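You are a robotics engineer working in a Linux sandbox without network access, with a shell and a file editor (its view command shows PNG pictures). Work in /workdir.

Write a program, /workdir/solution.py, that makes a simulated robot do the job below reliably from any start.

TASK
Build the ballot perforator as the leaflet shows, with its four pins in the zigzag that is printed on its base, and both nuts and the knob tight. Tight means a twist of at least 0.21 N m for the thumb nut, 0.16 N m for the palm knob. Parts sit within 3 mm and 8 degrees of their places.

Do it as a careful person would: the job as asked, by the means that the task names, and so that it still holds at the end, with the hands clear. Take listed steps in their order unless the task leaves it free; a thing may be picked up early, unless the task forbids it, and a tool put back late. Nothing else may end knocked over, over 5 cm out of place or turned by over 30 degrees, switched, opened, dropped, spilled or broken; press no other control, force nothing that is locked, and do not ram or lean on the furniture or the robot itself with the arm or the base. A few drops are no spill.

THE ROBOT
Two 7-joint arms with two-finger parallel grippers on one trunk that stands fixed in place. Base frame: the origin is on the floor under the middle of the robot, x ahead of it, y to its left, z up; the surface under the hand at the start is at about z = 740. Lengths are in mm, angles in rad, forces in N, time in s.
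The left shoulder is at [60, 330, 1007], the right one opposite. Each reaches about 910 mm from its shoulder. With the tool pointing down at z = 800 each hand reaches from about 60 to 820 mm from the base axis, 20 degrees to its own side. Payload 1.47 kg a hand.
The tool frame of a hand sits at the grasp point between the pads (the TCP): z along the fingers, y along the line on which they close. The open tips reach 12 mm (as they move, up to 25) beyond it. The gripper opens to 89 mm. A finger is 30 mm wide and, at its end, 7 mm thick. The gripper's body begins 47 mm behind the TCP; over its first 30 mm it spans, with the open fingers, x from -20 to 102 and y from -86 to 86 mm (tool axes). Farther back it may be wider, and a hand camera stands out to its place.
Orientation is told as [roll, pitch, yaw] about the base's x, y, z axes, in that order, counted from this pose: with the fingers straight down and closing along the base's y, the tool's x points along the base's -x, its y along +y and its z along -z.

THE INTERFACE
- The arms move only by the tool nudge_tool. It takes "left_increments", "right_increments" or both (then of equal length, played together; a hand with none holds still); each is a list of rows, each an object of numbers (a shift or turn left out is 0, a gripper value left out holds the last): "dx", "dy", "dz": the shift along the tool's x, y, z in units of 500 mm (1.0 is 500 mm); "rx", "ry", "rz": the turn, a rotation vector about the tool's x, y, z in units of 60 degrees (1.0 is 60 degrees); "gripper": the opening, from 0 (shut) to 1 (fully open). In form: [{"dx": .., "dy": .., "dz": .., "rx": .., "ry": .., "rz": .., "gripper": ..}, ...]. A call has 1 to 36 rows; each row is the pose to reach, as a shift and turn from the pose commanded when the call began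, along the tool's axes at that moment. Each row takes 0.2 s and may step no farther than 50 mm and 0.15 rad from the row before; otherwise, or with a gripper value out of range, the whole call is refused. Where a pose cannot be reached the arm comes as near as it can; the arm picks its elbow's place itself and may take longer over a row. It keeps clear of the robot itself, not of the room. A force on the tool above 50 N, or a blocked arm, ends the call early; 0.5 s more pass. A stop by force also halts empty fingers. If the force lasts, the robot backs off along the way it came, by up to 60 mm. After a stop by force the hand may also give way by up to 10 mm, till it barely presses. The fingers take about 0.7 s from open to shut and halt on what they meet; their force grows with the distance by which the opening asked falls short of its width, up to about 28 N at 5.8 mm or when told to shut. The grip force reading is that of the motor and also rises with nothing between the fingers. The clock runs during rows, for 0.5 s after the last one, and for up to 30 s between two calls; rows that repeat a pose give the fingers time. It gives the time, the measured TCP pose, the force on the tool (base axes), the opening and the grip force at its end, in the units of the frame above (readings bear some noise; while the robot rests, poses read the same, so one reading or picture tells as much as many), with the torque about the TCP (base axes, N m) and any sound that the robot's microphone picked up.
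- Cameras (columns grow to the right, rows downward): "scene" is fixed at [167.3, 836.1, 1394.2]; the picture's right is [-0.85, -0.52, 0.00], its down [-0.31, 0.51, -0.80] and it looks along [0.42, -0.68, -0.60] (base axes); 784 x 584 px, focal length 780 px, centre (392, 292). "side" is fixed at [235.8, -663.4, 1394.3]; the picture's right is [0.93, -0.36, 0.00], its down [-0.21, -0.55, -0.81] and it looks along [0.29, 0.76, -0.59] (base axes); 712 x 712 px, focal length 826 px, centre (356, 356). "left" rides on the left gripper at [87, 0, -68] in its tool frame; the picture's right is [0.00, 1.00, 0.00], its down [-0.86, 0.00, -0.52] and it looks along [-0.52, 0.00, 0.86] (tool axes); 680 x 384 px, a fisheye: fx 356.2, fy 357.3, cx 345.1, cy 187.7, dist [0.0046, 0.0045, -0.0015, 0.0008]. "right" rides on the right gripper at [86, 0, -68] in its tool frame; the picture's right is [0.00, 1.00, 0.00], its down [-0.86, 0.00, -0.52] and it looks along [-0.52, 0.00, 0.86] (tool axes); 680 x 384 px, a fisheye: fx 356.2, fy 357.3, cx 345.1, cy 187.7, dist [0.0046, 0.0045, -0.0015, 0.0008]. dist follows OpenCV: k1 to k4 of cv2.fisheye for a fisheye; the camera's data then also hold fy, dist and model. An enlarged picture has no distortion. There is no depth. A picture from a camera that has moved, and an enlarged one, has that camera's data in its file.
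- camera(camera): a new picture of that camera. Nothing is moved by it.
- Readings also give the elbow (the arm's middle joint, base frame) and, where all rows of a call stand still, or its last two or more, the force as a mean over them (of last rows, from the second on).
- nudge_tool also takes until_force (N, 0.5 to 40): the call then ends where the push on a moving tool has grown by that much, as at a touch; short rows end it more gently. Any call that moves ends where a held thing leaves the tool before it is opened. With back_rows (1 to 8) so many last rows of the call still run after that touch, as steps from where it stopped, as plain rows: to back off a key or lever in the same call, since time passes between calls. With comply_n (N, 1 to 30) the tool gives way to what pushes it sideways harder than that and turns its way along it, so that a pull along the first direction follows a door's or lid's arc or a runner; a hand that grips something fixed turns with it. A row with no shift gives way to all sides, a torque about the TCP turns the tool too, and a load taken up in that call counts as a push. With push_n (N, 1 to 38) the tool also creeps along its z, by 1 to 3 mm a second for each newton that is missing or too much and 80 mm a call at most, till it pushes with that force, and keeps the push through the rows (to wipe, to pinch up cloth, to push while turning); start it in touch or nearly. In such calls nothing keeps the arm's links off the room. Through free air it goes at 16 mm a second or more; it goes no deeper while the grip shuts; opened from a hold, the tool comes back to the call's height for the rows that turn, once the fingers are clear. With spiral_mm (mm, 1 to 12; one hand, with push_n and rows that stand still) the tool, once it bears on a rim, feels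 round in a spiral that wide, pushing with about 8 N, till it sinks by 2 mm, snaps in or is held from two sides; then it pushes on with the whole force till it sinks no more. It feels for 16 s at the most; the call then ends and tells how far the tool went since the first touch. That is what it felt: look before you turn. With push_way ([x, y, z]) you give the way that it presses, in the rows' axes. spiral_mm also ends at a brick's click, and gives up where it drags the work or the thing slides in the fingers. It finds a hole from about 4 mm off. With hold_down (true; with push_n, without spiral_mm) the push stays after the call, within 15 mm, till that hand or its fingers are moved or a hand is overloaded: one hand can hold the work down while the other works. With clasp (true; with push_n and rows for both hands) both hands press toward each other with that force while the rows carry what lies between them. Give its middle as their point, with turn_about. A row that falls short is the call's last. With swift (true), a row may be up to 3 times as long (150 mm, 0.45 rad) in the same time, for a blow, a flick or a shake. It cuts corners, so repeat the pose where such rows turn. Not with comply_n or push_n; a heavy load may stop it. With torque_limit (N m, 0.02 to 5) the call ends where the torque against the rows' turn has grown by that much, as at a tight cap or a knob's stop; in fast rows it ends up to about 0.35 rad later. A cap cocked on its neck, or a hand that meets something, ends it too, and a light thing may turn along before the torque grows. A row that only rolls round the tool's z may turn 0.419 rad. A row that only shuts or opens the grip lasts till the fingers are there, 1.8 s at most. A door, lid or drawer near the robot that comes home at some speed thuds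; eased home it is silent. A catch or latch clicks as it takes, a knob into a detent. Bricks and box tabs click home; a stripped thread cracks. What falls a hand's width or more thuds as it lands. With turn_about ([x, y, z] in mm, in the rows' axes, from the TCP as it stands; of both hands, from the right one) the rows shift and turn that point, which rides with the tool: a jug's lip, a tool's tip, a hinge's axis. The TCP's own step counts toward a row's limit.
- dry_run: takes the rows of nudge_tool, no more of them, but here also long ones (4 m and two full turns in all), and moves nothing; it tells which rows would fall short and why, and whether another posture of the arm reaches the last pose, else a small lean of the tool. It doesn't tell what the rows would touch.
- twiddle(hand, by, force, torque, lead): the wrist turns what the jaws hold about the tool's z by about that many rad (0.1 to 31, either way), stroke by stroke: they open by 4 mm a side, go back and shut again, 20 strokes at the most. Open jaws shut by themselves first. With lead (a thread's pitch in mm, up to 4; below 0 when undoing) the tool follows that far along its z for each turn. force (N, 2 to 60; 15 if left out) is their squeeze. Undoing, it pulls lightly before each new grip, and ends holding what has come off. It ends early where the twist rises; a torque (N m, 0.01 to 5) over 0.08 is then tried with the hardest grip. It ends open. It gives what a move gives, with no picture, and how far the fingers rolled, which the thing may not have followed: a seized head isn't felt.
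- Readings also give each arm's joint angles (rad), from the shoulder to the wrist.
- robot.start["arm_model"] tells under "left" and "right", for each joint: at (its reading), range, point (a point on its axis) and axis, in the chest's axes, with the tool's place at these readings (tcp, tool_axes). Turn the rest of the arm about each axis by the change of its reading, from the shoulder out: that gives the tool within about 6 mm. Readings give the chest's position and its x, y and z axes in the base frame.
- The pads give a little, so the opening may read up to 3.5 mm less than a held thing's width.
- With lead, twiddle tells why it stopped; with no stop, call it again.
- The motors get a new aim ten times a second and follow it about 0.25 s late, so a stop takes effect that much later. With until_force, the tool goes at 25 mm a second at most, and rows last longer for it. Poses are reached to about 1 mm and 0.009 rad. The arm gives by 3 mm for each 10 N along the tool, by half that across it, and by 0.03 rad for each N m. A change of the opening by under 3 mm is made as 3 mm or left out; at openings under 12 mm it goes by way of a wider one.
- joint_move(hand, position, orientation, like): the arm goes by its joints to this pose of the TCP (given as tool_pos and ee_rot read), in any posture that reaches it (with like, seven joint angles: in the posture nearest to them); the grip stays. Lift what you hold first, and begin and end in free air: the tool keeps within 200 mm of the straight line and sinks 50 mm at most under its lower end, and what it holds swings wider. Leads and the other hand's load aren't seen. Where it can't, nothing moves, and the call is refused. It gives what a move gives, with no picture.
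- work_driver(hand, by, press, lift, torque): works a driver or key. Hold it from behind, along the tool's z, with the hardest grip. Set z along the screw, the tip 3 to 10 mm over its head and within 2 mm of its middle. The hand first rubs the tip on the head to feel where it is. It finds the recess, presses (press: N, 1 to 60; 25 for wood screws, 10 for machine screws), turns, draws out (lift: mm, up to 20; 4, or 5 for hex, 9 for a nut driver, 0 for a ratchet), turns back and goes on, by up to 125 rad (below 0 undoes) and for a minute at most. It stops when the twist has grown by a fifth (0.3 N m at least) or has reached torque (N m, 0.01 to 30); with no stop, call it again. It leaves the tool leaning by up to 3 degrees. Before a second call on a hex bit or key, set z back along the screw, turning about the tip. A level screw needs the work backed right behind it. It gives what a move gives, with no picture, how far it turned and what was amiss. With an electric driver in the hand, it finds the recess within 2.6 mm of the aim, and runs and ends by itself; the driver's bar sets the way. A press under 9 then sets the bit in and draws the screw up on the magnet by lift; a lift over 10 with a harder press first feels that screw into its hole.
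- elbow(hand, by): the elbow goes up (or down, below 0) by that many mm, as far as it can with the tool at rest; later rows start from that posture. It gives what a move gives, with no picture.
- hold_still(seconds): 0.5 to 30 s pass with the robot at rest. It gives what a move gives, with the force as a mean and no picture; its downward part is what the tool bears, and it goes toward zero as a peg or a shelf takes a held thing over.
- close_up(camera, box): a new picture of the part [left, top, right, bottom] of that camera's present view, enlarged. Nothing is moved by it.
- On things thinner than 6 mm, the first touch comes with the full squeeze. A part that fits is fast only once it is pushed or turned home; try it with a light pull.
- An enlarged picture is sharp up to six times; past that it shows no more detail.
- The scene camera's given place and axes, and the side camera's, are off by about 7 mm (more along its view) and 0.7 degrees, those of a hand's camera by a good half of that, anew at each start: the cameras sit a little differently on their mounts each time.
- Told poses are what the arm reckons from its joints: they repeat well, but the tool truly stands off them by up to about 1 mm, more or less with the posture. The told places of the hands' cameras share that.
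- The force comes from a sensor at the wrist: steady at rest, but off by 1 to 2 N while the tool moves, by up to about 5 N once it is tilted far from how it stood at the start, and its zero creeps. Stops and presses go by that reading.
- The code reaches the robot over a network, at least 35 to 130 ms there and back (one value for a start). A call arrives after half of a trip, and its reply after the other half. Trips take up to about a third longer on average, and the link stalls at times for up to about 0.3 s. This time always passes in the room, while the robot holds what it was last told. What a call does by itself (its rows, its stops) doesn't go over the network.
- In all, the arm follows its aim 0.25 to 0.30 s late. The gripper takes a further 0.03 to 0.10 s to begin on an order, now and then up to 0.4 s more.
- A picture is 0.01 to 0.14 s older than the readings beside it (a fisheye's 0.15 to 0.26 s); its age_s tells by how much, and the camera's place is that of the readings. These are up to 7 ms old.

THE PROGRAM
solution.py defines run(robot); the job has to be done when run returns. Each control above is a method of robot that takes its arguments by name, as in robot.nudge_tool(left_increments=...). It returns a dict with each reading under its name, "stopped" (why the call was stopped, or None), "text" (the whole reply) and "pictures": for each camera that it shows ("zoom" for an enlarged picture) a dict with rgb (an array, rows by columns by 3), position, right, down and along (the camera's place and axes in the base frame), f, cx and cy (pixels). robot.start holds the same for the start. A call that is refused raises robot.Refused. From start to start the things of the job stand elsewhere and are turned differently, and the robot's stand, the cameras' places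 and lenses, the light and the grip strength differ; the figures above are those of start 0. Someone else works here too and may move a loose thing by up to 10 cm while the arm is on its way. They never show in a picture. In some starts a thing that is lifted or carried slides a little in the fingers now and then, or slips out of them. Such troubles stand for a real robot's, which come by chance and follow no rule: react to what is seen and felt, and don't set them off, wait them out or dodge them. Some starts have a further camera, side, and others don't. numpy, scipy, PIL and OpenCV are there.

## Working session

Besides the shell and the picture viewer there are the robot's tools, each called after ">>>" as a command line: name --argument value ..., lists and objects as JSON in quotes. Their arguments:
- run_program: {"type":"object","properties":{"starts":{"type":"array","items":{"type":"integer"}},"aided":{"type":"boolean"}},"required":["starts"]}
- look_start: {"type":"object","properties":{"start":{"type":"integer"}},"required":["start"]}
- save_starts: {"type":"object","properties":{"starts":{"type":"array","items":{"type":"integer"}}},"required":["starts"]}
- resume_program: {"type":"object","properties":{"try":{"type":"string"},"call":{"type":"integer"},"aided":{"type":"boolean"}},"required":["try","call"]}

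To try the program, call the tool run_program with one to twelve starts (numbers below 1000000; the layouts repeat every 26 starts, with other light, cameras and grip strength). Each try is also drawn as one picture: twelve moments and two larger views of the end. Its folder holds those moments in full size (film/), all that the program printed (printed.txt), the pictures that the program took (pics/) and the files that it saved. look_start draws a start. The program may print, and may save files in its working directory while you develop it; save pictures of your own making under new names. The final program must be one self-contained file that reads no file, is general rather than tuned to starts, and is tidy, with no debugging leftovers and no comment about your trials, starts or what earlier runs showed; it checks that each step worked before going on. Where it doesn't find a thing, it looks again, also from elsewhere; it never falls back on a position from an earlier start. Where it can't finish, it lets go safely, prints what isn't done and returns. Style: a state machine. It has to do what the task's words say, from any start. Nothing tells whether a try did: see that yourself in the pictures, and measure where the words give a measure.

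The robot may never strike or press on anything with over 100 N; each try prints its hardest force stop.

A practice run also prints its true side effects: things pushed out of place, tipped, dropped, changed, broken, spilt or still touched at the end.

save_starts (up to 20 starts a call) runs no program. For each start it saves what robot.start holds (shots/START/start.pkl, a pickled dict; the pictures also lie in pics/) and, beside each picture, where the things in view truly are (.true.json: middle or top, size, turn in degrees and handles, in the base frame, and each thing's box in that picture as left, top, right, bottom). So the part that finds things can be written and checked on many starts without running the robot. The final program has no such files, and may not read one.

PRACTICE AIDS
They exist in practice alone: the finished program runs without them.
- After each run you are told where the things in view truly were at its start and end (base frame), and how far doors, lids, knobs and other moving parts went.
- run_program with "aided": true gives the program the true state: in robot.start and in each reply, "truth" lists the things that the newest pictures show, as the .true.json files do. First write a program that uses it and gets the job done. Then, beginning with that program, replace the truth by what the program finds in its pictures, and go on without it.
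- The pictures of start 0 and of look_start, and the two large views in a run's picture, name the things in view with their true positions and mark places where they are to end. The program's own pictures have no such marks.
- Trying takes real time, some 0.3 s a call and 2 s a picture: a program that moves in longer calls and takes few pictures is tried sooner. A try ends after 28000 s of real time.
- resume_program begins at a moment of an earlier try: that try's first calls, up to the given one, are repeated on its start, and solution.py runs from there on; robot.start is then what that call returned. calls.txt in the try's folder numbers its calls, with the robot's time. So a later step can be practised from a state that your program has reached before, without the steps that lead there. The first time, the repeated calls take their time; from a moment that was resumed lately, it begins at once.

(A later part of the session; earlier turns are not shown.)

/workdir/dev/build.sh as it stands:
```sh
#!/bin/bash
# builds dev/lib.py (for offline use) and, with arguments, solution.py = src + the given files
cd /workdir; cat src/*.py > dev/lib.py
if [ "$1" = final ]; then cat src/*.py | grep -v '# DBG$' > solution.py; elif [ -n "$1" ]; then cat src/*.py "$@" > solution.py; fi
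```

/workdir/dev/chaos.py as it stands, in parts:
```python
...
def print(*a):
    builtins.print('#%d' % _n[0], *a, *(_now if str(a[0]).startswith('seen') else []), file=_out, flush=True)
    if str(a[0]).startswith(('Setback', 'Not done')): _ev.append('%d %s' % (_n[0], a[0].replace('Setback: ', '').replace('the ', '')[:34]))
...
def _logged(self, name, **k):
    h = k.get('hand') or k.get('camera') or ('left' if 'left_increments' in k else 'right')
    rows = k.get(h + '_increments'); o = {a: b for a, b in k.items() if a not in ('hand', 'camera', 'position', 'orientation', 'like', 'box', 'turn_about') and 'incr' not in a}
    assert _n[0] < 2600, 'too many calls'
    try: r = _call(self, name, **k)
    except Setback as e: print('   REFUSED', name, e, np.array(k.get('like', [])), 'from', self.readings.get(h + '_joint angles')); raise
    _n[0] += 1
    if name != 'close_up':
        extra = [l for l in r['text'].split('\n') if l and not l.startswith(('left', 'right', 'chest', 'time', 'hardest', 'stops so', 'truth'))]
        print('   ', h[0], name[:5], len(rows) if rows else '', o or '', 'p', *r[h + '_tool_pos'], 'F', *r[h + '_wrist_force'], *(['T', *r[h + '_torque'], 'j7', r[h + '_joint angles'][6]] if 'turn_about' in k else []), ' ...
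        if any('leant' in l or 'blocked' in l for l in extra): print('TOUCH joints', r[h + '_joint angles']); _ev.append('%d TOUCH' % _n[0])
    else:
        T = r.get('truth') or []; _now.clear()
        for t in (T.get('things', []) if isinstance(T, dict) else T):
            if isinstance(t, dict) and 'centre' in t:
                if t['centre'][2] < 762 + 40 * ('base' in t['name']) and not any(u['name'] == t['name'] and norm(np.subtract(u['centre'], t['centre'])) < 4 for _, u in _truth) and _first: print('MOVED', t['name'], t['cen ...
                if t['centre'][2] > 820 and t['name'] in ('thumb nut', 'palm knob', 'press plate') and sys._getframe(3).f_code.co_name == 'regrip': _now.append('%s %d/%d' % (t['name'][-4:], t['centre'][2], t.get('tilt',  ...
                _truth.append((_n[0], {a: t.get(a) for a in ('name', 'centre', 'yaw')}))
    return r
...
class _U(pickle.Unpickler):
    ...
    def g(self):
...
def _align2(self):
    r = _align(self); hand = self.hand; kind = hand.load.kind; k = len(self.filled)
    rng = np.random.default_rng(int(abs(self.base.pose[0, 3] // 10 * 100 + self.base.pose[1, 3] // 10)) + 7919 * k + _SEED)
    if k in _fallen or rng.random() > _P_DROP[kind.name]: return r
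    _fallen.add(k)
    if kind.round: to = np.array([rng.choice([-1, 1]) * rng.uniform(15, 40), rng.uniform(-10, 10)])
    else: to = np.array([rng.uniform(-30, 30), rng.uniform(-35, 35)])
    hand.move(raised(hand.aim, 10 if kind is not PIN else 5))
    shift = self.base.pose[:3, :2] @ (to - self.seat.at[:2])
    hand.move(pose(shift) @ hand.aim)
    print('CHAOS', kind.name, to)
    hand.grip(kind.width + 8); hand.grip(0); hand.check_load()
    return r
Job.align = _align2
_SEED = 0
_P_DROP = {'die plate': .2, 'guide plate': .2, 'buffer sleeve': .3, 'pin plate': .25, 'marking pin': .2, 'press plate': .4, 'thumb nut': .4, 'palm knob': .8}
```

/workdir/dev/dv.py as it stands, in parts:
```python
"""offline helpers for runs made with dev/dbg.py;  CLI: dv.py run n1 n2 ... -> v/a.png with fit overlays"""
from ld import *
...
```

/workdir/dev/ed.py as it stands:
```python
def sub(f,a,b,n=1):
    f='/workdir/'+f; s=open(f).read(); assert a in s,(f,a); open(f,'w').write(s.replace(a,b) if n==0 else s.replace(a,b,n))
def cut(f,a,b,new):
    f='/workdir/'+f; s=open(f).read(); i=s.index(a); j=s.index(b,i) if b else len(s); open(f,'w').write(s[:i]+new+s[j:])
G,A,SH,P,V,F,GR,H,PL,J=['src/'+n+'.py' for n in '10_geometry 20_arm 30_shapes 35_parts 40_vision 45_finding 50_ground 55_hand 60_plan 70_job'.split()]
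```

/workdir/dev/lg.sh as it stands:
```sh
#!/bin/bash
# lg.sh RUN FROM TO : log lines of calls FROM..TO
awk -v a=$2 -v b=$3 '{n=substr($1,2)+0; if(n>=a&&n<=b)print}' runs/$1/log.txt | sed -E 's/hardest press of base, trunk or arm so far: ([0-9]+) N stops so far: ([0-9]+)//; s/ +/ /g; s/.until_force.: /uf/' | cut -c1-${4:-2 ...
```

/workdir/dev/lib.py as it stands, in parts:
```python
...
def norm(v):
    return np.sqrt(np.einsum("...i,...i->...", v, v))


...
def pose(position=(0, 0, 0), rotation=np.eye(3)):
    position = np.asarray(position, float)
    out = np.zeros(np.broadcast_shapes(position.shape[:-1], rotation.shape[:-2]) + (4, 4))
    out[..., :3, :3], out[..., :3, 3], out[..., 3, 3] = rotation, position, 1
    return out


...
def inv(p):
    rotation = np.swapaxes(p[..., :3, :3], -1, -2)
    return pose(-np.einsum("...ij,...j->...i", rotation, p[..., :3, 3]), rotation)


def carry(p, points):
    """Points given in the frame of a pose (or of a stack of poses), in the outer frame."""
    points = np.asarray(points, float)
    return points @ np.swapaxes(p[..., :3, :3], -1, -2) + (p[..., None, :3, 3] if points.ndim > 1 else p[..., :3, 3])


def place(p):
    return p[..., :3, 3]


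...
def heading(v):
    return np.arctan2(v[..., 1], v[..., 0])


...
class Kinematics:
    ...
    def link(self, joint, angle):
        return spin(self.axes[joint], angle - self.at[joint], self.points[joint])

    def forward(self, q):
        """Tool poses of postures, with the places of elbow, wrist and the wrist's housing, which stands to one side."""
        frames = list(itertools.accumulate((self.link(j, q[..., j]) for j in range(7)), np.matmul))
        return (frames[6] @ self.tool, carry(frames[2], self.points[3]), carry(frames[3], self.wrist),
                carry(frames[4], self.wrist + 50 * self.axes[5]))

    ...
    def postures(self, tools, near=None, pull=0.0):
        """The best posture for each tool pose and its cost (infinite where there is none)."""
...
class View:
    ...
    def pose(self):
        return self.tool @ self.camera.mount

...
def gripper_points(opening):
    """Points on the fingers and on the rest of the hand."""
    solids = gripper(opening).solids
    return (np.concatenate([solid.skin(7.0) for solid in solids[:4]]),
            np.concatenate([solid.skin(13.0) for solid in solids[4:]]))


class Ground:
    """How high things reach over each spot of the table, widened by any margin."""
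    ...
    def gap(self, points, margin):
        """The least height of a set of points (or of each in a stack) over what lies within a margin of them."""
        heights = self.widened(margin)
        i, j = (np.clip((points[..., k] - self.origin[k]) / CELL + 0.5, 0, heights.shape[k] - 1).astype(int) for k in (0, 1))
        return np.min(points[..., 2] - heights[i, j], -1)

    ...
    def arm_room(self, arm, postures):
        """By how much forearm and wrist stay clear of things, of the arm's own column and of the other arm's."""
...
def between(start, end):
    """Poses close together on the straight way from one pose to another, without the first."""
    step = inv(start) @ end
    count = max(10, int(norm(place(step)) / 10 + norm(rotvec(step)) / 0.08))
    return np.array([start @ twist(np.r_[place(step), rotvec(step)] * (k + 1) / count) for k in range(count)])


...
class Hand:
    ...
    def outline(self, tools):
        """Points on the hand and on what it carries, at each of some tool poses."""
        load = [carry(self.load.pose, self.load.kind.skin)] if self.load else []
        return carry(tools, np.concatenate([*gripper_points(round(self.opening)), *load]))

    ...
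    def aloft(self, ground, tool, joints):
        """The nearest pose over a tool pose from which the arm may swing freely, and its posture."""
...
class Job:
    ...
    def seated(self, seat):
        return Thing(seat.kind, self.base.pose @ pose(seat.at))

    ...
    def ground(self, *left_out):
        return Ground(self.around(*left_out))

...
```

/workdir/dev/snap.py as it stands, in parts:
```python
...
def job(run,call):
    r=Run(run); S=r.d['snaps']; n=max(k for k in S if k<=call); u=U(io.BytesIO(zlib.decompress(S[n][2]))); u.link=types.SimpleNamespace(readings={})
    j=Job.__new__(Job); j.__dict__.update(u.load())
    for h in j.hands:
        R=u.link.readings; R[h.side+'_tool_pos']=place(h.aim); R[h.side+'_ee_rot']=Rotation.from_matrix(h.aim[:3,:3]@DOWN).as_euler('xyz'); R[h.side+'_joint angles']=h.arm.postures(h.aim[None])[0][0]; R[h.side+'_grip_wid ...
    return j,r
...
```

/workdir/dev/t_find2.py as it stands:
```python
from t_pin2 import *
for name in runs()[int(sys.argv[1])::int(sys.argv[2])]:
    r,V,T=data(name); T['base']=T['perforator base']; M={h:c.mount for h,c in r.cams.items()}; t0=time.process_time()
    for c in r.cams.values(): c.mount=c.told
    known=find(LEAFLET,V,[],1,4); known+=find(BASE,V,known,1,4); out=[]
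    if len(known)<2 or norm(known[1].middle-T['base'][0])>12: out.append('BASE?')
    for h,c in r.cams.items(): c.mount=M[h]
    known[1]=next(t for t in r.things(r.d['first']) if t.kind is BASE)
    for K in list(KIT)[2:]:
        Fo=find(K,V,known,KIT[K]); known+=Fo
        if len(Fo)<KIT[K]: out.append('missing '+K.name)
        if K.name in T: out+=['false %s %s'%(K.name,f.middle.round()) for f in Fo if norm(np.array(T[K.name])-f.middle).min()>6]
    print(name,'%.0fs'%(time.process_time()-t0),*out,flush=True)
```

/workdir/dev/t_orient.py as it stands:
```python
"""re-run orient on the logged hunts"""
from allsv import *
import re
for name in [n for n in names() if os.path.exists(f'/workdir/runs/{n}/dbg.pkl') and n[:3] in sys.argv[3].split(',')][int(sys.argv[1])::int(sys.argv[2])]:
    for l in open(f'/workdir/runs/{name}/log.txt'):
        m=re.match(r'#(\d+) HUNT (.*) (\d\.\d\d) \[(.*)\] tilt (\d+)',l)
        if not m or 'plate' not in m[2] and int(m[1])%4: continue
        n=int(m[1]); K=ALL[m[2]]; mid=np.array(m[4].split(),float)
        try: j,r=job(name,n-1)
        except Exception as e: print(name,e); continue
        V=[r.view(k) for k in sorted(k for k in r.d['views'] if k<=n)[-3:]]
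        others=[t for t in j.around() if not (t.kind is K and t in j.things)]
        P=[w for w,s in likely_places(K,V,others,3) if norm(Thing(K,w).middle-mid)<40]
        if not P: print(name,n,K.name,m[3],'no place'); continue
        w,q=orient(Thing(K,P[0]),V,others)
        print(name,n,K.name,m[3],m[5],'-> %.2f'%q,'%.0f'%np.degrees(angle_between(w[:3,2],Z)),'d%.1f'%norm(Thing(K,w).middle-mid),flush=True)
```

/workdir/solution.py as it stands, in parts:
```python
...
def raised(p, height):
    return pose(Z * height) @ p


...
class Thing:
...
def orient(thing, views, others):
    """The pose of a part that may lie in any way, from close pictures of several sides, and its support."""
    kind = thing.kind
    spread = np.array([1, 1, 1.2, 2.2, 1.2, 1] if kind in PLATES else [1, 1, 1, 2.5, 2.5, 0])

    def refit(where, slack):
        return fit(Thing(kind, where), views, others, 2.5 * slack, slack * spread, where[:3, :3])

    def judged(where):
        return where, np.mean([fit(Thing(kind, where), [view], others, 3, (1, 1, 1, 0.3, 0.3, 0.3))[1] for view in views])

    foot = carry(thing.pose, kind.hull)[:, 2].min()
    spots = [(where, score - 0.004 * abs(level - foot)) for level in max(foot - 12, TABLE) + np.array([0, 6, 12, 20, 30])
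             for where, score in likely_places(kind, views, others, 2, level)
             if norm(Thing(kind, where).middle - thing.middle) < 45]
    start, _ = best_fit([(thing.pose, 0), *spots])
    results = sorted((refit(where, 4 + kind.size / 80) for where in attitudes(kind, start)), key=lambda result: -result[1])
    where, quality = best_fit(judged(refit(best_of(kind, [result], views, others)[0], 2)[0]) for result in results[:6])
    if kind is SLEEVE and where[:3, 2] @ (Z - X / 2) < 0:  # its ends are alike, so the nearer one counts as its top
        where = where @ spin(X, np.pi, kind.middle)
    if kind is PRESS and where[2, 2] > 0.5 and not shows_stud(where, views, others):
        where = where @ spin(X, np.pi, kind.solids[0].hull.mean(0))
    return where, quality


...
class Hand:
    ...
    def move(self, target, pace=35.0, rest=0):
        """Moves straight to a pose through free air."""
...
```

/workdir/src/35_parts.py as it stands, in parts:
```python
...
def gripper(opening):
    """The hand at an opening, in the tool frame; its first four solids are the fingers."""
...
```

```bash
cd /workdir; bash dev/lg.sh 035_start20034 466 512 130 | grep -v "joint p"
```

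```text
#466 STUD [0.22 0.22 0.24]
#466 HUNT press plate 0.77 [466.42 37.94 750.26] tilt 172
#466 choose
#466 PART press plate [466. 38. 750.] right cost 4.2 pitch/roll [-32. -9.]
#466 approach
#467 r nudge 1 p 467.8 77.5 900.3 F 0.4 0.3 -0.8 w 63.7 0.2
#468 r nudge 1 p 467.9 77.3 920.6 F 0.3 0.6 -0.4 w 63.7 0.2
#470 r nudge 3 p 496.6 27.7 825.9 F 0.4 0.9 -0.5 w 63.7 0.0
#471 fit press plate q 0.88 [0.79 0.03 0.63] [-0.27 0.17 -0.03]
#471 pick
#472 r nudge 1 p 496.3 27.4 825.0 F 0.4 0.5 -0.9 w 57.6 0.1
#473 r nudge 1 p 487.9 29.8 812.3 F 0.2 0.4 -0.7 w 57.6 0.0
#474 r nudge 8 {uf6} p 468.1 34.5 782.4 F 0.2 0.4 -0.7 w 57.6 0.1
#475 r nudge 5 {uf4} p 466.3 34.3 778.1 F 0.4 0.5 -0.7 w 57.6 0.0
#476 r nudge 1 p 466.4 34.5 778.2 F 0.1 0.3 -0.7 w 52.9 28.0
#477 r nudge 3 p 466.2 34.4 813.6 F 0.4 0.5 -2.7 w 52.9 27.6
#477 inspect
#478 fit press plate q 0.55 [-1.51 0.78 -1.89] [-0.57 0.17 -0.05]
#478 fit press plate q 0.59 [ 0.28 -0.23 0.24] [ 0.38 -0.24 -0.46]
#478 fit press plate q 0.62 [-2.08 -1.09 1.33] [ 2.23 -1.34 -2.52]
#478 fit press plate q 0.66 [-1.47 -1.19 1.44] [ 2.37 -2.41 -4.5 ]
#478 set_down
#479 r nudge 5 p 466.0 34.0 952.8 F 0.4 0.2 -2.9 w 52.9 27.2
#483 r nudge 3 p 447.3 -66.9 893.1 F 0.2 0.4 -2.5 w 52.9 27.6
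#484 r nudge 11 {uf6} p 447.1 -67.2 842.4 F 0.6 0.6 -2.7 w 52.9 28.0
#485 r nudge 8 {uf3} p 447.3 -67.2 835.3 F 0.2 0.5 -2.9 w 52.9 27.9
#486 r nudge 1 p 447.5 -67.3 835.3 F 0.5 0.4 -1.0 w 61.2 0.2
#487 r nudge 2 p 446.2 -66.9 889.6 F 0.4 0.6 -0.9 w 61.2 0.1
#488 r nudge 2 p 446.8 -66.7 929.8 F 0.2 0.6 -1.0 w 61.2 0.0
#492 MOVED press plate [423.0, -67.0, 750.0] -27.0
#496 STUD [0.46 0.3 0.31]
#496 HUNT press plate 0.54 [423.28 -65.73 755.14] tilt 4
#496 choose
#496 PART press plate [423. -66. 755.] left cost 0.1 pitch/roll [ 4. -2.]
#496 approach
#497 l nudge 1 p 418.9 4.9 962.6 F -0.1 -0.4 0.7 w 63.7 0.0
#499 l nudge 3 p 418.5 -65.6 823.1 F -0.1 -0.6 0.8 w 63.7 0.0
#500 fit press plate q 0.81 [-0. -2.33 -4.53] [ 2.67 4. -1.72]
#500 fit press plate q 0.86 [-0.04 -2.6 -5.2 ] [ 5.4 4.21 -1.34]
#500 pick
#501 l nudge 1 p 423.4 -67.9 803.3 F -0.4 -0.6 0.9 w 63.7 0.0
#502 l nudge 8 {uf6} p 423.2 -67.2 766.8 F 0.1 -0.6 0.7 w 63.7 0.1
#503 l nudge 4 {uf4} p 423.3 -67.3 763.5 F -0.2 -0.6 0.5 w 63.7 0.1
#504 l nudge 1 p 422.9 -67.6 762.9 F -1.0 0.7 2.2 w 51.8 27.9
#505 l nudge 3 p 423.2 -68.0 798.4 F -0.1 -0.5 -1.4 w 51.8 27.3
#505 inspect
#506 fit press plate q 0.82 [-0.19 0.28 -0.17] [-0.03 -0.16 -0.05]
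#506 align
#507 l nudge 4 p 422.6 -67.0 918.3 F 0.2 -0.3 -2.0 w 51.8 28.1
#509 l nudge 1 p 455.9 229.5 899.0 F -0.2 -0.4 -1.6 w 51.8 27.6
#510 fit base q 0.75 [-0.23 -0.04 -0.12] [-0.01 0.07 -0.07]
#511 l nudge 3 p 469.8 131.8 883.7 F 0.0 -0.6 -1.5 w 51.8 28.1
#512 fit press plate q 0.80 [ 0.03 0.28 -0.07] [ 0. -0.09 -0.04]
#512 insert
```

```bash
cd /workdir && grep -nE "MOVED perf|Setback|CHAOS|SHOVE|HUNT.* 0\.[5-9]" runs/034_start20027/log.txt | cut -d: -f2- | cut -c1-100 | head -24; grep -E "fit base" runs/034_start20027/log.txt | cut -c1-100 | head -12;  bash dev/lg.sh 034_start20021 235 290 130 | grep -E "fit|probed|Setb|CHAOS|insert"
```

```text
#262 MOVED perforator base [608.0, 184.0, 792.0] -86.0
#262 Setback: the base is not where it was.
#270 Setback: the base is not where it was.
#291 HUNT marking pin 0.67 [468.57  56.68 744.63] tilt 83
#395 HUNT marking pin 0.64 [470.64  56.81 744.52] tilt 82
#570 Setback: the right arm falls short of a pose.
#575 Setback: the thumb nut has slipped.
#628 HUNT thumb nut 0.72 [445.07  50.75 746.22] tilt 179
#661 HUNT thumb nut 0.68 [471.53  60.82 754.51] tilt 90
#678 Setback: the thumb nut has slipped.
#729 HUNT thumb nut 0.77 [610.16  38.94 746.31] tilt 179
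#740 Setback: the thumb nut has slipped.
#792 HUNT thumb nut 0.77 [610.49  39.38 746.37] tilt 179
#823 HUNT thumb nut 0.71 [473.46  60.92 755.01] tilt 90
#66   fit base q 0.72 [ 0.08 -0.53  0.17] [ 0.01 -0.08 -0.02]
#91   fit base q 0.72 [-0.19 -0.19  0.  ] [ 0.01  0.03 -0.03]
#113   fit base q 0.80 [ 0.52  0.88 -0.03] [ 0.03 -0.03 -0.08]
#139   fit base q 0.78 [-0.49 -0.53 -0.08] [0.01 0.07 0.14]
#167   fit base q 0.69 [-0.08  1.12 -0.11] [0.03 0.08 0.43]
#441   fit base q 0.70 [ 0.78 -1.22  0.57] [ 0.   -0.06 -0.22]
#485   fit base q 0.75 [-0.87  0.79 -0.18] [ 0.07 -0.13  0.15]
#565   fit base q 0.67 [-0.18  0.55  0.3 ] [-0.07  0.06  0.43]
#856   fit base q 0.78 [ 0.7  -0.29  0.16] [ 0.05 -0.04 -0.51]
#238 fit base q 0.68 [ 0.29 -0.19 -0.64] [ 0.06 -0.13 -0.07]
#240 fit guide plate q 0.82 [ 0.03 0.22 -0.06] [-0.4 0.05 -0.07]
#240 insert
#242 probed guide plate 76.0 [0. 0.] [0. 0. 0.]
#280 Setback: the guide plate does not go in.
#281 fit guide plate q 0.82 [-0.01 0.23 -0.2 ] [-0.34 0.05 0.01]
#283 fit base q 0.69 [-0.38 0.14 -0.03] [ 0.01 -0.08 -0.02]
#285 fit guide plate q 0.81 [-0. 0.22 0. ] [-0.34 0. 0.01]
#285 insert
#288 probed guide plate 76.0 [0. 0.] [0. 0. 0.]
```

```bash
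cd /workdir && bash dev/lg.sh 034_start20027 232 275 140 | grep -v "joint p" | cut -c1-140 | tail -52;  bash dev/lg.sh 034_start20021 241 254 130; bash dev/lg.sh 034_start20021 286 294 130
```

```text
#232 fit marking pin q 0.70 [ 0.26 -0.01 -0.14] [-0.02 0.39 -0.12]
#232 insert
#233 r nudge 8 {uf6} p 583.9 135.9 858.9 F -0.9 -0.4 0.0 w 12.0 23.0
#234 r nudge 7 p 583.9 136.1 853.7 F -1.0 -0.3 0.0 w 12.0 23.2
#234 probed marking pin 32.5 [0. 0.] [0. 0. 0.]
#235 r nudge 7 {uf5} p 583.9 136.2 826.1 F -1.3 -0.3 0.2 w 12.0 23.1
#236 r nudge 3 {uf4} p 584.1 136.2 825.2 F -1.8 -0.8 2.1 w 12.0 22.7
#237 r nudge 1 p 583.7 136.2 823.8 F -1.2 -0.2 0.2 w 20.8 0.1
#238 r nudge 2 p 584.1 135.7 887.8 F -1.1 -0.7 0.5 w 20.8 0.0
#238 verify
#239 fit marking pin q 0.69 [ 0.15 -0.17 1.55] [-0.13 -0.07 0. ]
#239 VERIFY marking pin 0.72 [ 0.13 -1.08 4. ]
#239 check_seat
#240 r nudge 2 p 583.4 135.5 948.1 F -1.2 -0.4 0.2 w 20.8 0.0
#248 VERIFY marking pin 0.75 [-0.03 0.29 -0.17]
#248 done
#248 Fitted: marking pin.
#248 choose
#248 PART marking pin [780. 210. 745.] left cost 2.1 pitch/roll [-0. 7.]
#248 approach
#249 l nudge 1 p 599.9 140.9 909.0 F 0.1 -0.1 0.0 w 24.4 0.0
#250 l nudge 7 p 773.4 239.6 821.8 F 0.2 -0.2 0.4 w 24.4 0.1
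#251 fit marking pin q 0.64 [ 1.06 1.79 -0.02] [ 0. -0. -0.14]
#251 pick
#252 l nudge 1 p 776.6 241.1 806.9 F 0.0 0.2 -0.6 w 24.4 0.0
#253 l nudge 8 {uf6} p 780.8 240.2 771.9 F 0.2 0.1 0.0 w 24.4 0.1
#254 l nudge 4 {uf4} p 781.4 240.5 766.8 F 0.1 0.2 0.3 w 24.4 0.0
#255 l nudge 1 p 781.3 240.4 766.7 F 0.1 0.1 0.0 w 12.0 22.7
#256 l nudge 3 p 781.1 240.7 802.1 F 0.0 -0.1 0.0 w 12.0 23.3
#256 inspect
#257 fit marking pin q 0.74 [-0.09 0.21 -0.09] [-0.08 0.64 -0.64]
#257 align
#258 l nudge 4 p 780.8 240.4 921.8 F -0.3 -0.1 -0.2 w 12.0 22.8
#261 l nudge 2 p 612.7 158.6 888.9 F 0.3 -0.2 -1.2 w 12.0 23.3
#262 MOVED perforator base [608.0, 184.0, 792.0] -86.0
#262 fit pin plate q 0.40 [-5.35 -2.97 -0.43] [ 0. -0. -0.5]
#262 Setback: the base is not where it was.
#262 recover
#262 inspect
#263 fit marking pin q 0.74 [-0.51 0.05 -0.42] [-0.02 -0.06 -0.17]
#263 align
#264 l nudge 2 p 612.2 158.4 949.3 F 0.4 -0.2 -0.5 w 12.0 23.4
#269 l nudge 2 p 612.7 158.8 889.7 F 0.4 0.2 -1.0 w 12.0 22.2
#270 fit pin plate q 0.39 [-5.52 -3.63 -0.47] [ 0. 0. -0.57]
#270 Setback: the base is not where it was.
#270 recover
#270 inspect
#271 fit marking pin q 0.76 [-0.09 0.04 0.06] [-0.01 -0.04 -0.1 ]
#271 set_down
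#272 l nudge 2 p 611.9 158.9 948.9 F -0.2 -0.2 -0.8 w 12.0 22.4
#241 l nudge 8 {uf6} p 514.4 114.6 868.6 F -0.3 0.3 -2.0 w 52.1 24.0
#242 l nudge 7 p 514.1 115.3 863.1 F -0.8 0.4 -2.1 w 52.1 23.9
#242 probed guide plate 76.0 [0. 0.] [0. 0. 0.]
#243 l nudge 8 {uf6} p 514.2 115.4 849.9 F -0.2 0.4 -1.9 w 52.1 23.6
#244 l nudge 7 p 514.5 115.7 848.5 F -3.7 2.4 5.4 w 52.1 24.2
#245 l nudge 4 p 514.5 115.7 848.5 F -3.8 2.4 5.4 w 52.1 24.0
#246 l nudge 4 p 514.4 115.6 848.5 F -1.9 2.6 4.2 w 52.1 23.6
#247 l nudge 4 p 514.3 115.5 848.5 F -2.1 2.7 4.5 w 52.1 24.1
#248 l nudge 4 p 514.3 115.5 848.5 F -3.3 4.4 5.1 w 52.1 24.1
#249 l nudge 4 p 514.4 115.5 848.5 F -5.2 4.3 5.8 w 52.1 24.4
#250 l nudge 4 p 514.4 115.5 848.5 F -5.1 4.3 5.7 w 52.1 23.7
#251 l nudge 4 p 514.4 115.5 848.5 F -5.2 4.4 5.8 w 52.1 24.0
#252 l nudge 4 p 514.5 115.6 848.5 F -6.9 4.2 6.4 w 52.1 23.6
#253 l nudge 4 p 514.5 115.6 848.5 F -3.8 2.6 5.1 w 52.1 23.8
#254 l nudge 4 p 514.5 115.6 848.5 F -3.8 2.7 4.9 w 52.1 23.9
#286 l nudge 8 {uf6} p 513.6 115.2 868.2 F -0.3 0.0 -2.1 w 52.1 24.4
#287 l nudge 1 p 513.6 115.2 868.2 F -0.3 -0.1 -2.2 w 52.1 24.1
#288 l nudge 7 p 513.6 115.3 863.4 F -0.3 0.0 -1.6 w 52.1 24.0
#288 probed guide plate 76.0 [0. 0.] [0. 0. 0.]
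#289 l nudge 8 {uf6} p 514.2 115.2 850.0 F -0.4 0.5 -2.0 w 52.1 23.9
#290 l nudge 1 p 514.2 115.2 850.0 F -0.4 0.6 -2.0 w 52.1 23.5
#291 l nudge 7 p 514.3 115.1 848.3 F -2.8 1.6 3.0 w 52.1 24.1
#292 l nudge 2 p 512.9 115.7 849.6 F 0.1 0.4 -2.0 w 52.1 23.9
#293 l nudge 7 p 513.4 115.6 845.5 F 0.1 0.4 -2.0 w 52.1 24.3
#293 probed guide plate 58.0 [0.8 0. ] [-0.8 -0. -0. ]
#294 l nudge 14 {uf5} p 513.6 115.7 791.9 F -0.3 0.5 -2.1 w 52.1 24.1
```

```bash
cd /workdir/dev && bash lg.sh 034_start20027 240 247 130; bash lg.sh 034_start20027 259 260 130;  cat > /tmp/t.py <<'E'
from snap import *
j,r=job('034_start20027',248)
last=None
for n,t in r.d['truth']:
    if 'base' in t['name'] and (200<n<300) : print(n,t['centre'][:2],t['yaw'],end=' | ')
print(); print(j.base.middle, np.degrees(heading(j.base.pose[:3,0])))
h=j.hands[0]; g=Ground([j.base]+[j.seated(s) for s in j.filled])
V=r.d['views']; ks=[k for k in sorted(V) if 238<k<263]; print([(k,V[k]['hand']) for k in ks])
a,b=V[248]['tool'],V[251]['tool']; W=between(a,b); P=carry(W,np.concatenate(gripper_points(24)))
print([ (m,g.gap(P,m).min().round(1)) for m in (1,5,15,31)])
print(a.round(2),b.round(2))
E
PYTHONPATH=. python /tmp/t.py; cd ..; grep -c "MOVED perf" runs/0[23]*/log.txt | grep -v ":0"
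```

```text
runs/034_start20027/log.txt:1awk: fatal: cannot open file `runs/034_start20027/log.txt' for reading: No such file or directory
awk: fatal: cannot open file `runs/034_start20027/log.txt' for reading: No such file or directory
Traceback (most recent call last):
  File "/tmp/t.py", line 1, in <module>
    from snap import *
  File "/workdir/dev/snap.py", line 2, in <module>
    from dv import *; import io,zlib,types
    ^^^^^^^^^^^^^^^^
  File "/workdir/dev/dv.py", line 2, in <module>
    from ld import *
  File "/workdir/dev/ld.py", line 1, in <module>
    import json,cv2,numpy as np,sys,pickle,glob,os
ModuleNotFoundError: No module named 'cv2'
```

```bash
cd /workdir && bash dev/lg.sh 034_start20027 240 247 130; bash dev/lg.sh 034_start20027 259 260 130; cp /tmp/t.py dev/tmp.py; cd dev; python tmp.py
```

```text
#240 r nudge 2 p 583.4 135.5 948.1 F -1.2 -0.4 0.2 w 20.8 0.0
#241 r joint p 547.7 -445.1 1046.5 F -1.0 -0.5 0.0 w 20.8 0.1
#242 r joint p 269.8 -529.5 1060.3 F -0.7 -0.7 0.3 w 20.8 0.1
#243 l joint p 604.8 138.0 909.0 F 0.1 0.1 -0.2 w 88.4 0.1
#245 l joint p 602.1 130.1 909.7 F 0.1 0.3 -0.2 w 88.4 0.0
#247 l joint p 600.0 141.2 908.7 F 0.1 0.0 -0.1 w 88.4 0.1
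#259 l joint p 796.1 152.7 871.1 F 0.2 -0.1 -0.9 w 12.0 22.9
#260 l joint p 611.4 158.0 950.0 F 0.0 -0.4 -1.1 w 12.0 22.7
203 [616.0, 168.0] -93.0 | 209 [616.0, 168.0] -93.0 | 211 [616.0, 168.0] -93.0 | 213 [616.0, 168.0] -93.0 | 219 [616.0, 168.0] -93.0 | 225 [616.0, 168.0] -93.0 | 230 [616.0, 168.0] -93.0 | 232 [616.0, 168.0] -93.0 | 239 [616.0, 168.0] -93.0 | 244 [616.0, 168.0] -93.0 | 246 [616.0, 168.0] -93.0 | 248 [616.0, 168.0] -93.0 | 251 [616.0, 168.0] -93.0 | 257 [616.0, 168.0] -93.0 | 262 [608.0, 184.0] -86.0 | 263 [608.0, 184.0] -86.0 | 270 [608.0, 184.0] -86.0 | 271 [608.0, 184.0] -86.0 | 283 [608.0, 184.0] -86.0 | 287 [608.0, 184.0] -86.0 | 291 [608.0, 184.0] -86.0 | 294 [608.0, 184.0] -86.0 | 296 [608.0, 184.0] -86.0 | 298 [608.0, 184.0] -86.0 | 
[616.11 166.96 791.88] -92.88361544406747
[(239, 'right'), (244, 'left'), (246, 'left'), (248, 'left'), (251, 'left'), (257, 'left'), (262, 'left')]
[(1, np.float64(47.2)), (5, np.float64(43.6)), (15, np.float64(39.9)), (31, np.float64(8.2))]
[[  0.17   0.98   0.03 600.18]
 [  0.97  -0.17   0.17 141.06]
 [  0.17   0.    -0.99 908.95]
 [  0.     0.     0.     1.  ]] [[  0.12   0.98   0.13 773.13]
 [  0.99  -0.12  -0.01 240.  ]
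 [  0.     0.13  -0.99 821.31]
 [  0.     0.     0.     1.  ]]
```

```bash
cd /workdir/dev; cat > tmp.py <<'E'
from snap import *
j,r=job('034_start20027',257)
h=j.hand; g=j.ground(); R=j.link.readings
R['left_joint angles']=h.arm.postures(h.aim[None],j.take.joints,1.0)[0][0]
t0,q0=h.aloft(g,h.aim,h.joints)
hover=r.d['views'][262]['tool']; qh=h.arm.postures(hover[None],j.leave.joints,.5)[0][0]; t1,q1=h.aloft(g,hover,qh)
print(place(t0),place(t1),q0,q1)
Q=np.linspace(q0,q1,41); T,E,W,Hs=h.arm.forward(Q); A=Ground([j.base]+[j.seated(s) for s in j.filled])
for k in range(8,34,2): print(k,place(T[k]).round(),'z',T[k][:3,2],'wrist',W[k].round(),'hand gap',[int(A.gap(h.outline(T[k]),m)) for m in (1,15,31)],'arm',A.arm_room(h.arm,Q[[k]]).round())
print(carry(inv(T[0]),W[0]))
for s in gripper(12).solids: print(s.hull.min(0).round(),s.hull.max(0).round())
print(h.arm.points@np.eye(3)); print(carry(inv(h.arm.tool),h.arm.points))
E
python tmp.py; sed -n '/^def gripper/,$p' ../src/35_parts.py
```

```text
[781.36 240.54 922.47] [612.29 158.65 949.23] [ 0.16  0.95 -0.08  0.78  0.07  1.28  1.55] [ 0.81  0.59 -0.45  2.45  0.21 -1.25  0.2 ]
8 [812. 190. 886.] z [ 0.37 -0.03 -0.93] wrist [ 651.  208. 1087.] hand gap [114, 114, 114] arm [188.]
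10 [814. 180. 880.] z [ 0.43 -0.03 -0.9 ] wrist [ 641.  200. 1070.] hand gap [106, 106, 106] arm [171.]
12 [815. 171. 875.] z [ 0.49 -0.04 -0.87] wrist [ 630.  194. 1054.] hand gap [100, 100, 100] arm [155.]
14 [813. 164. 872.] z [ 0.54 -0.05 -0.84] wrist [ 617.  188. 1038.] hand gap [94, 94, 94] arm [139.]
16 [810. 158. 870.] z [ 0.59 -0.05 -0.8 ] wrist [ 603.  184. 1023.] hand gap [90, 90, 90] arm [123.]
18 [804. 153. 869.] z [ 0.65 -0.06 -0.76] wrist [ 588.  182. 1008.] hand gap [87, 87, 87] arm [109.]
20 [796. 149. 870.] z [ 0.69 -0.07 -0.72] wrist [572. 180. 994.] hand gap [85, 85, 85] arm [95.]
22 [787. 146. 872.] z [ 0.74 -0.08 -0.67] wrist [555. 180. 981.] hand gap [85, 85, 85] arm [87.]
24 [775. 144. 876.] z [ 0.78 -0.09 -0.62] wrist [537. 181. 969.] hand gap [86, 86, 62] arm [97.]
26 [761. 144. 881.] z [ 0.82 -0.1  -0.56] wrist [518. 183. 958.] hand gap [90, 79, 50] arm [114.]
28 [746. 144. 887.] z [ 0.86 -0.1  -0.51] wrist [498. 186. 947.] hand gap [77, 61, 37] arm [136.]
30 [728. 145. 895.] z [ 0.89 -0.11 -0.45] wrist [478. 189. 938.] hand gap [72, 54, 41] arm [143.]
32 [709. 147. 904.] z [ 0.91 -0.13 -0.39] wrist [456. 194. 930.] hand gap [73, 66, 42] arm [135.]
[  -1.61  -75.99 -246.8 ]
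[-16.   6. -15.] [16. 12. 25.]
[-16. -12. -15.] [16. -6. 25.]
[ -8.  12. -17.] [ 8. 19. 17.]
[ -8. -19. -17.] [  8. -12.  17.]
[-15.   8. -50.] [ 15.  22. -14.]
[ -9.  11. -42.] [  9.  37. -16.]
[ -6.  28. -90.] [  6.  58. -32.]
[-15. -22. -50.] [ 15.  -8. -14.]
[ -9. -37. -42.] [  9. -11. -16.]
[ -6. -58. -90.] [  6. -28. -32.]
[-25. -51. -90.] [ 25.  51. -47.]
[ -36.  -51. -160.] [ 36.  51. -90.]
[ -56.  -17. -121.] [-30.  17. -80.]
[ -45.  -55. -235.] [  45.   55. -160.]
[ 76. -13. -99.] [112.  13. -63.]
[  36.   -6. -130.] [101.   6. -81.]
[[  60.23  329.98 1006.9 ]
 [  60.23  329.98 1006.9 ]
 [ -21.24  393.41 1281.1 ]
 [  24.55  375.09 1299.  ]
 [ 346.29  235.06 1313.6 ]
 [ 346.29  235.06 1313.6 ]
 [ 415.38  203.33 1216.6 ]]
[[ 355.57  125.39   59.86]
 [ 355.57  125.39   59.86]
 [ 437.13  188.79 -214.32]
 [ 391.27  170.63 -232.22]
 [  69.09   31.61 -246.8 ]
 [  69.09   31.61 -246.8 ]
 [  -0.06    0.02 -149.8 ]]
def gripper(opening):
    """The hand at an opening, in the tool frame; its first four solids are the fingers."""
    tip, y, sides = tip_reach(opening), opening / 2, (1, -1)
    solids = [Box((-15.5, s * y, tip - 40), (15.5, s * (y + 6.5), tip)) for s in sides]
    solids += [Box((-8, s * (y + 6), tip - 42), (8, s * (y + 13), tip - 8)) for s in sides]
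    for s in sides:
        link = pose((0, s * (y + 10), tip - 46), turn(X, s * rad(45)))
        solids += [Box((-15, s * min(y + 2, 30), -50), (15, s * (y + 16), tip - 39)),
                   Box((-9, -7, -22), (9, 7, 0), frame=link),
                   Box((-6, s * (y + 22), -90), (6, s * min(y + 52, 87), tip - 57))]
    solids += [Box((-25, -51, -90), (25, 51, -47)), Box((-36, -51, -160), (36, 51, -90)),
               Box((-56, -17, -121), (-30, 17, -80)), Box((-45, -55, -235), (45, 55, -160)),
               Box((-13, -13, -28), (13, 13, -2), frame=pose((86, 0, -68), turn(Y, rad(-31)))),
               Box((-70, -6, -28), (0, 6, -16), frame=pose((86, 0, -68), turn(Y, rad(-33))))]
    return Kind("gripper", "black", solids)


@dataclass(eq=False)
class Thing:
    kind: Kind
    pose: np.ndarray

    @property
    def middle(self):
        return carry(self.pose, self.kind.middle)
```

```bash
cd /workdir/dev; sed -i '/^for k in range(8/,$d' tmp.py; cat >> tmp.py <<'E'
for k in range(33,41): print(k,place(T[k]).round(),'z',T[k][:3,2],'x',T[k][:3,0],'wrist',W[k].round(),'hand gap',[int(A.gap(h.outline(T[k]),m)) for m in (1,15,31)],'arm',A.arm_room(h.arm,Q[[k]]).round())
print([int(A.gap(h.outline(hover),m)) for m in (1,5,15,31)])
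import re
out=[]
for d in sorted(glob.glob('/workdir/runs/0[23]*')):
    if not os.path.exists(d+'/dbg.pkl') or d[14:17]<'022' or d[14:17]>'034': continue
    D=pickle.load(open(d+'/dbg.pkl','rb')); L=open(d+'/log.txt').read(); last={}
    for n,t in D.get('truth',[]):
        if 'plate' in t['name'] and 'rest' not in t['name'] or 'knob' in t['name']:
            p=last.get(t['name']); last[t['name']]=t
            if p and 'done' not in p and norm(np.subtract(p['centre'],t['centre']))>3:
                if abs(p['centre'][2]-t['centre'][2])<13 and t['centre'][2]<765: out.append('%d/%d'%(norm(np.subtract(p['centre'],t['centre'])),(t['yaw']-p['yaw']+90)%180-90))
                t['done']=1
            elif p and 'done' in p: t['done']=1
print(out)
E
python tmp.py
```

```text
[781.36 240.54 922.47] [612.29 158.65 949.23] [ 0.16  0.95 -0.08  0.78  0.07  1.28  1.55] [ 0.81  0.59 -0.45  2.45  0.21 -1.25  0.2 ]
33 [698. 148. 908.] z [ 0.93 -0.13 -0.35] x [0.38 0.21 0.9 ] wrist [445. 197. 926.] hand gap [70, 64, 43] arm [131.]
34 [687. 149. 913.] z [ 0.94 -0.14 -0.32] x [0.34 0.17 0.92] wrist [434. 200. 922.] hand gap [78, 66, 46] arm [127.]
35 [676. 150. 919.] z [ 0.95 -0.14 -0.29] x [0.31 0.14 0.94] wrist [423. 203. 919.] hand gap [88, 69, 48] arm [124.]
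36 [664. 152. 924.] z [ 0.95 -0.15 -0.26] x [0.27 0.1  0.96] wrist [412. 206. 916.] hand gap [87, 73, 61] arm [121.]
37 [652. 153. 930.] z [ 0.96 -0.16 -0.23] x [0.24 0.07 0.97] wrist [400. 209. 913.] hand gap [96, 81, 67] arm [118.]
38 [639. 155. 936.] z [ 0.97 -0.16 -0.19] x [0.2  0.03 0.98] wrist [389. 213. 911.] hand gap [110, 76, 73] arm [116.]
39 [626. 157. 943.] z [ 0.97 -0.17 -0.16] x [ 0.16 -0.    0.99] wrist [377. 216. 908.] hand gap [82, 82, 82] arm [113.]
40 [612. 159. 949.] z [ 0.98 -0.18 -0.13] x [ 0.12 -0.03  0.99] wrist [365. 220. 907.] hand gap [89, 89, 77] arm [112.]
[29, 29, 29, 17]
['76/-1', '98/1', '90/-2', '89/-3', '21/0', '5/3', '81/0', '99/2', '91/4', '4/2', '74/2', '69/6', '31/1', '58/1']
```

```bash
cd /workdir/dev; cat > tmp.py <<'E'
from ed import *
sub(F,"if norm(Thing(kind, where).middle - thing.middle) < 45]","if norm((Thing(kind, where).middle - thing.middle)[:2]) < max(45, kind.size / 2)]")
for f in ('dev/dbg.py','dev/chaos.py'):
    sub(f,"        if any('leant' in l","""        if name == 'joint_move' and np.abs(np.subtract(k['like'], r[h + '_joint angles'])).max() > 0.12: print('POSTURE', np.array(k['like']), np.subtract(r[h + '_joint angles'], k['like']))
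        if any('leant' in l""")
    sub(f,"'w', r[h + '_grip_width'],","*(['q', *r[h + '_joint angles']] if name == 'joint_move' else []), 'w', r[h + '_grip_width'],")
sub('dev/chaos.py','_SEED = 0','_SEED = 1')
sub('dev/chaos.py',"'buffer sleeve': .3, 'pin plate': .25, 'marking pin': .2, 'press plate': .4, 'thumb nut': .4, 'palm knob': .8","'buffer sleeve': .15, 'pin plate': .25, 'marking pin': .12, 'press plate': .6, 'thumb nut': .35, 'palm knob': .4")
sub('dev/chaos.py',"    hand.move(raised(hand.aim, 10 if","    if rng.random() < 0.5: to = np.array(self.seat.at[:2]) + rng.uniform(-4, 4, 2)\n    hand.move(raised(hand.aim, 10 if")
E
python tmp.py; bash build.sh dev/chaos.py; cd ..; python -c "import ast;ast.parse(open('solution.py').read())"; cd dev; (OMP_NUM_THREADS=1 timeout 500 python t_find2.py 0 6 > /tmp/a.txt 2>&1 &  OMP_NUM_THREADS=1 timeout 500 python t_orient.py 0 2 028,030,032 > /tmp/b.txt 2>&1; wait); cat /tmp/a.txt; grep plate /tmp/b.txt; grep -v plate /tmp/b.txt | tail -12
```

```text
021_start17 20s
022_start10 19s
026_start14 19s
027_start15 19s
027_start24 18s
028_start36 19s
030_start6065 20s
032_start10012 20s false marking pin [884. 341. 744.]
032_start11022 19s
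034_start20032 19s
028_start18 606 press plate 0.77 0 -> 0.78 0 d0.0
028_start29 464 press plate 0.80 6 -> 0.81 6 d0.4
028_start36 65 die plate 0.86 3 -> 0.85 3 d0.0
028_start36 122 die plate 0.77 0 -> 0.77 0 d0.0
028_start36 160 guide plate 0.82 0 -> 0.81 0 d0.0
028_start36 215 guide plate 0.87 0 -> 0.87 0 d0.0
030_start2011 209 pin plate 0.87 0 -> 0.86 0 d0.0
030_start9016 172 guide plate 0.68 0 -> 0.67 0 d0.0
032_start10012 113 die plate 0.78 0 -> 0.78 0 d0.0
028_start18 284 buffer sleeve 0.77 91 -> 0.76 88 d0.4
STUD [0.72 0.43 0.41]
028_start29 344 marking pin 0.64 83 -> 0.65 83 d0.0
STUD [0.76 0.34 0.33]
030_start9010 244 marking pin 0.65 84 -> 0.65 84 d0.0
032_start11019 300 marking pin 0.63 83 -> 0.64 83 d0.0
```

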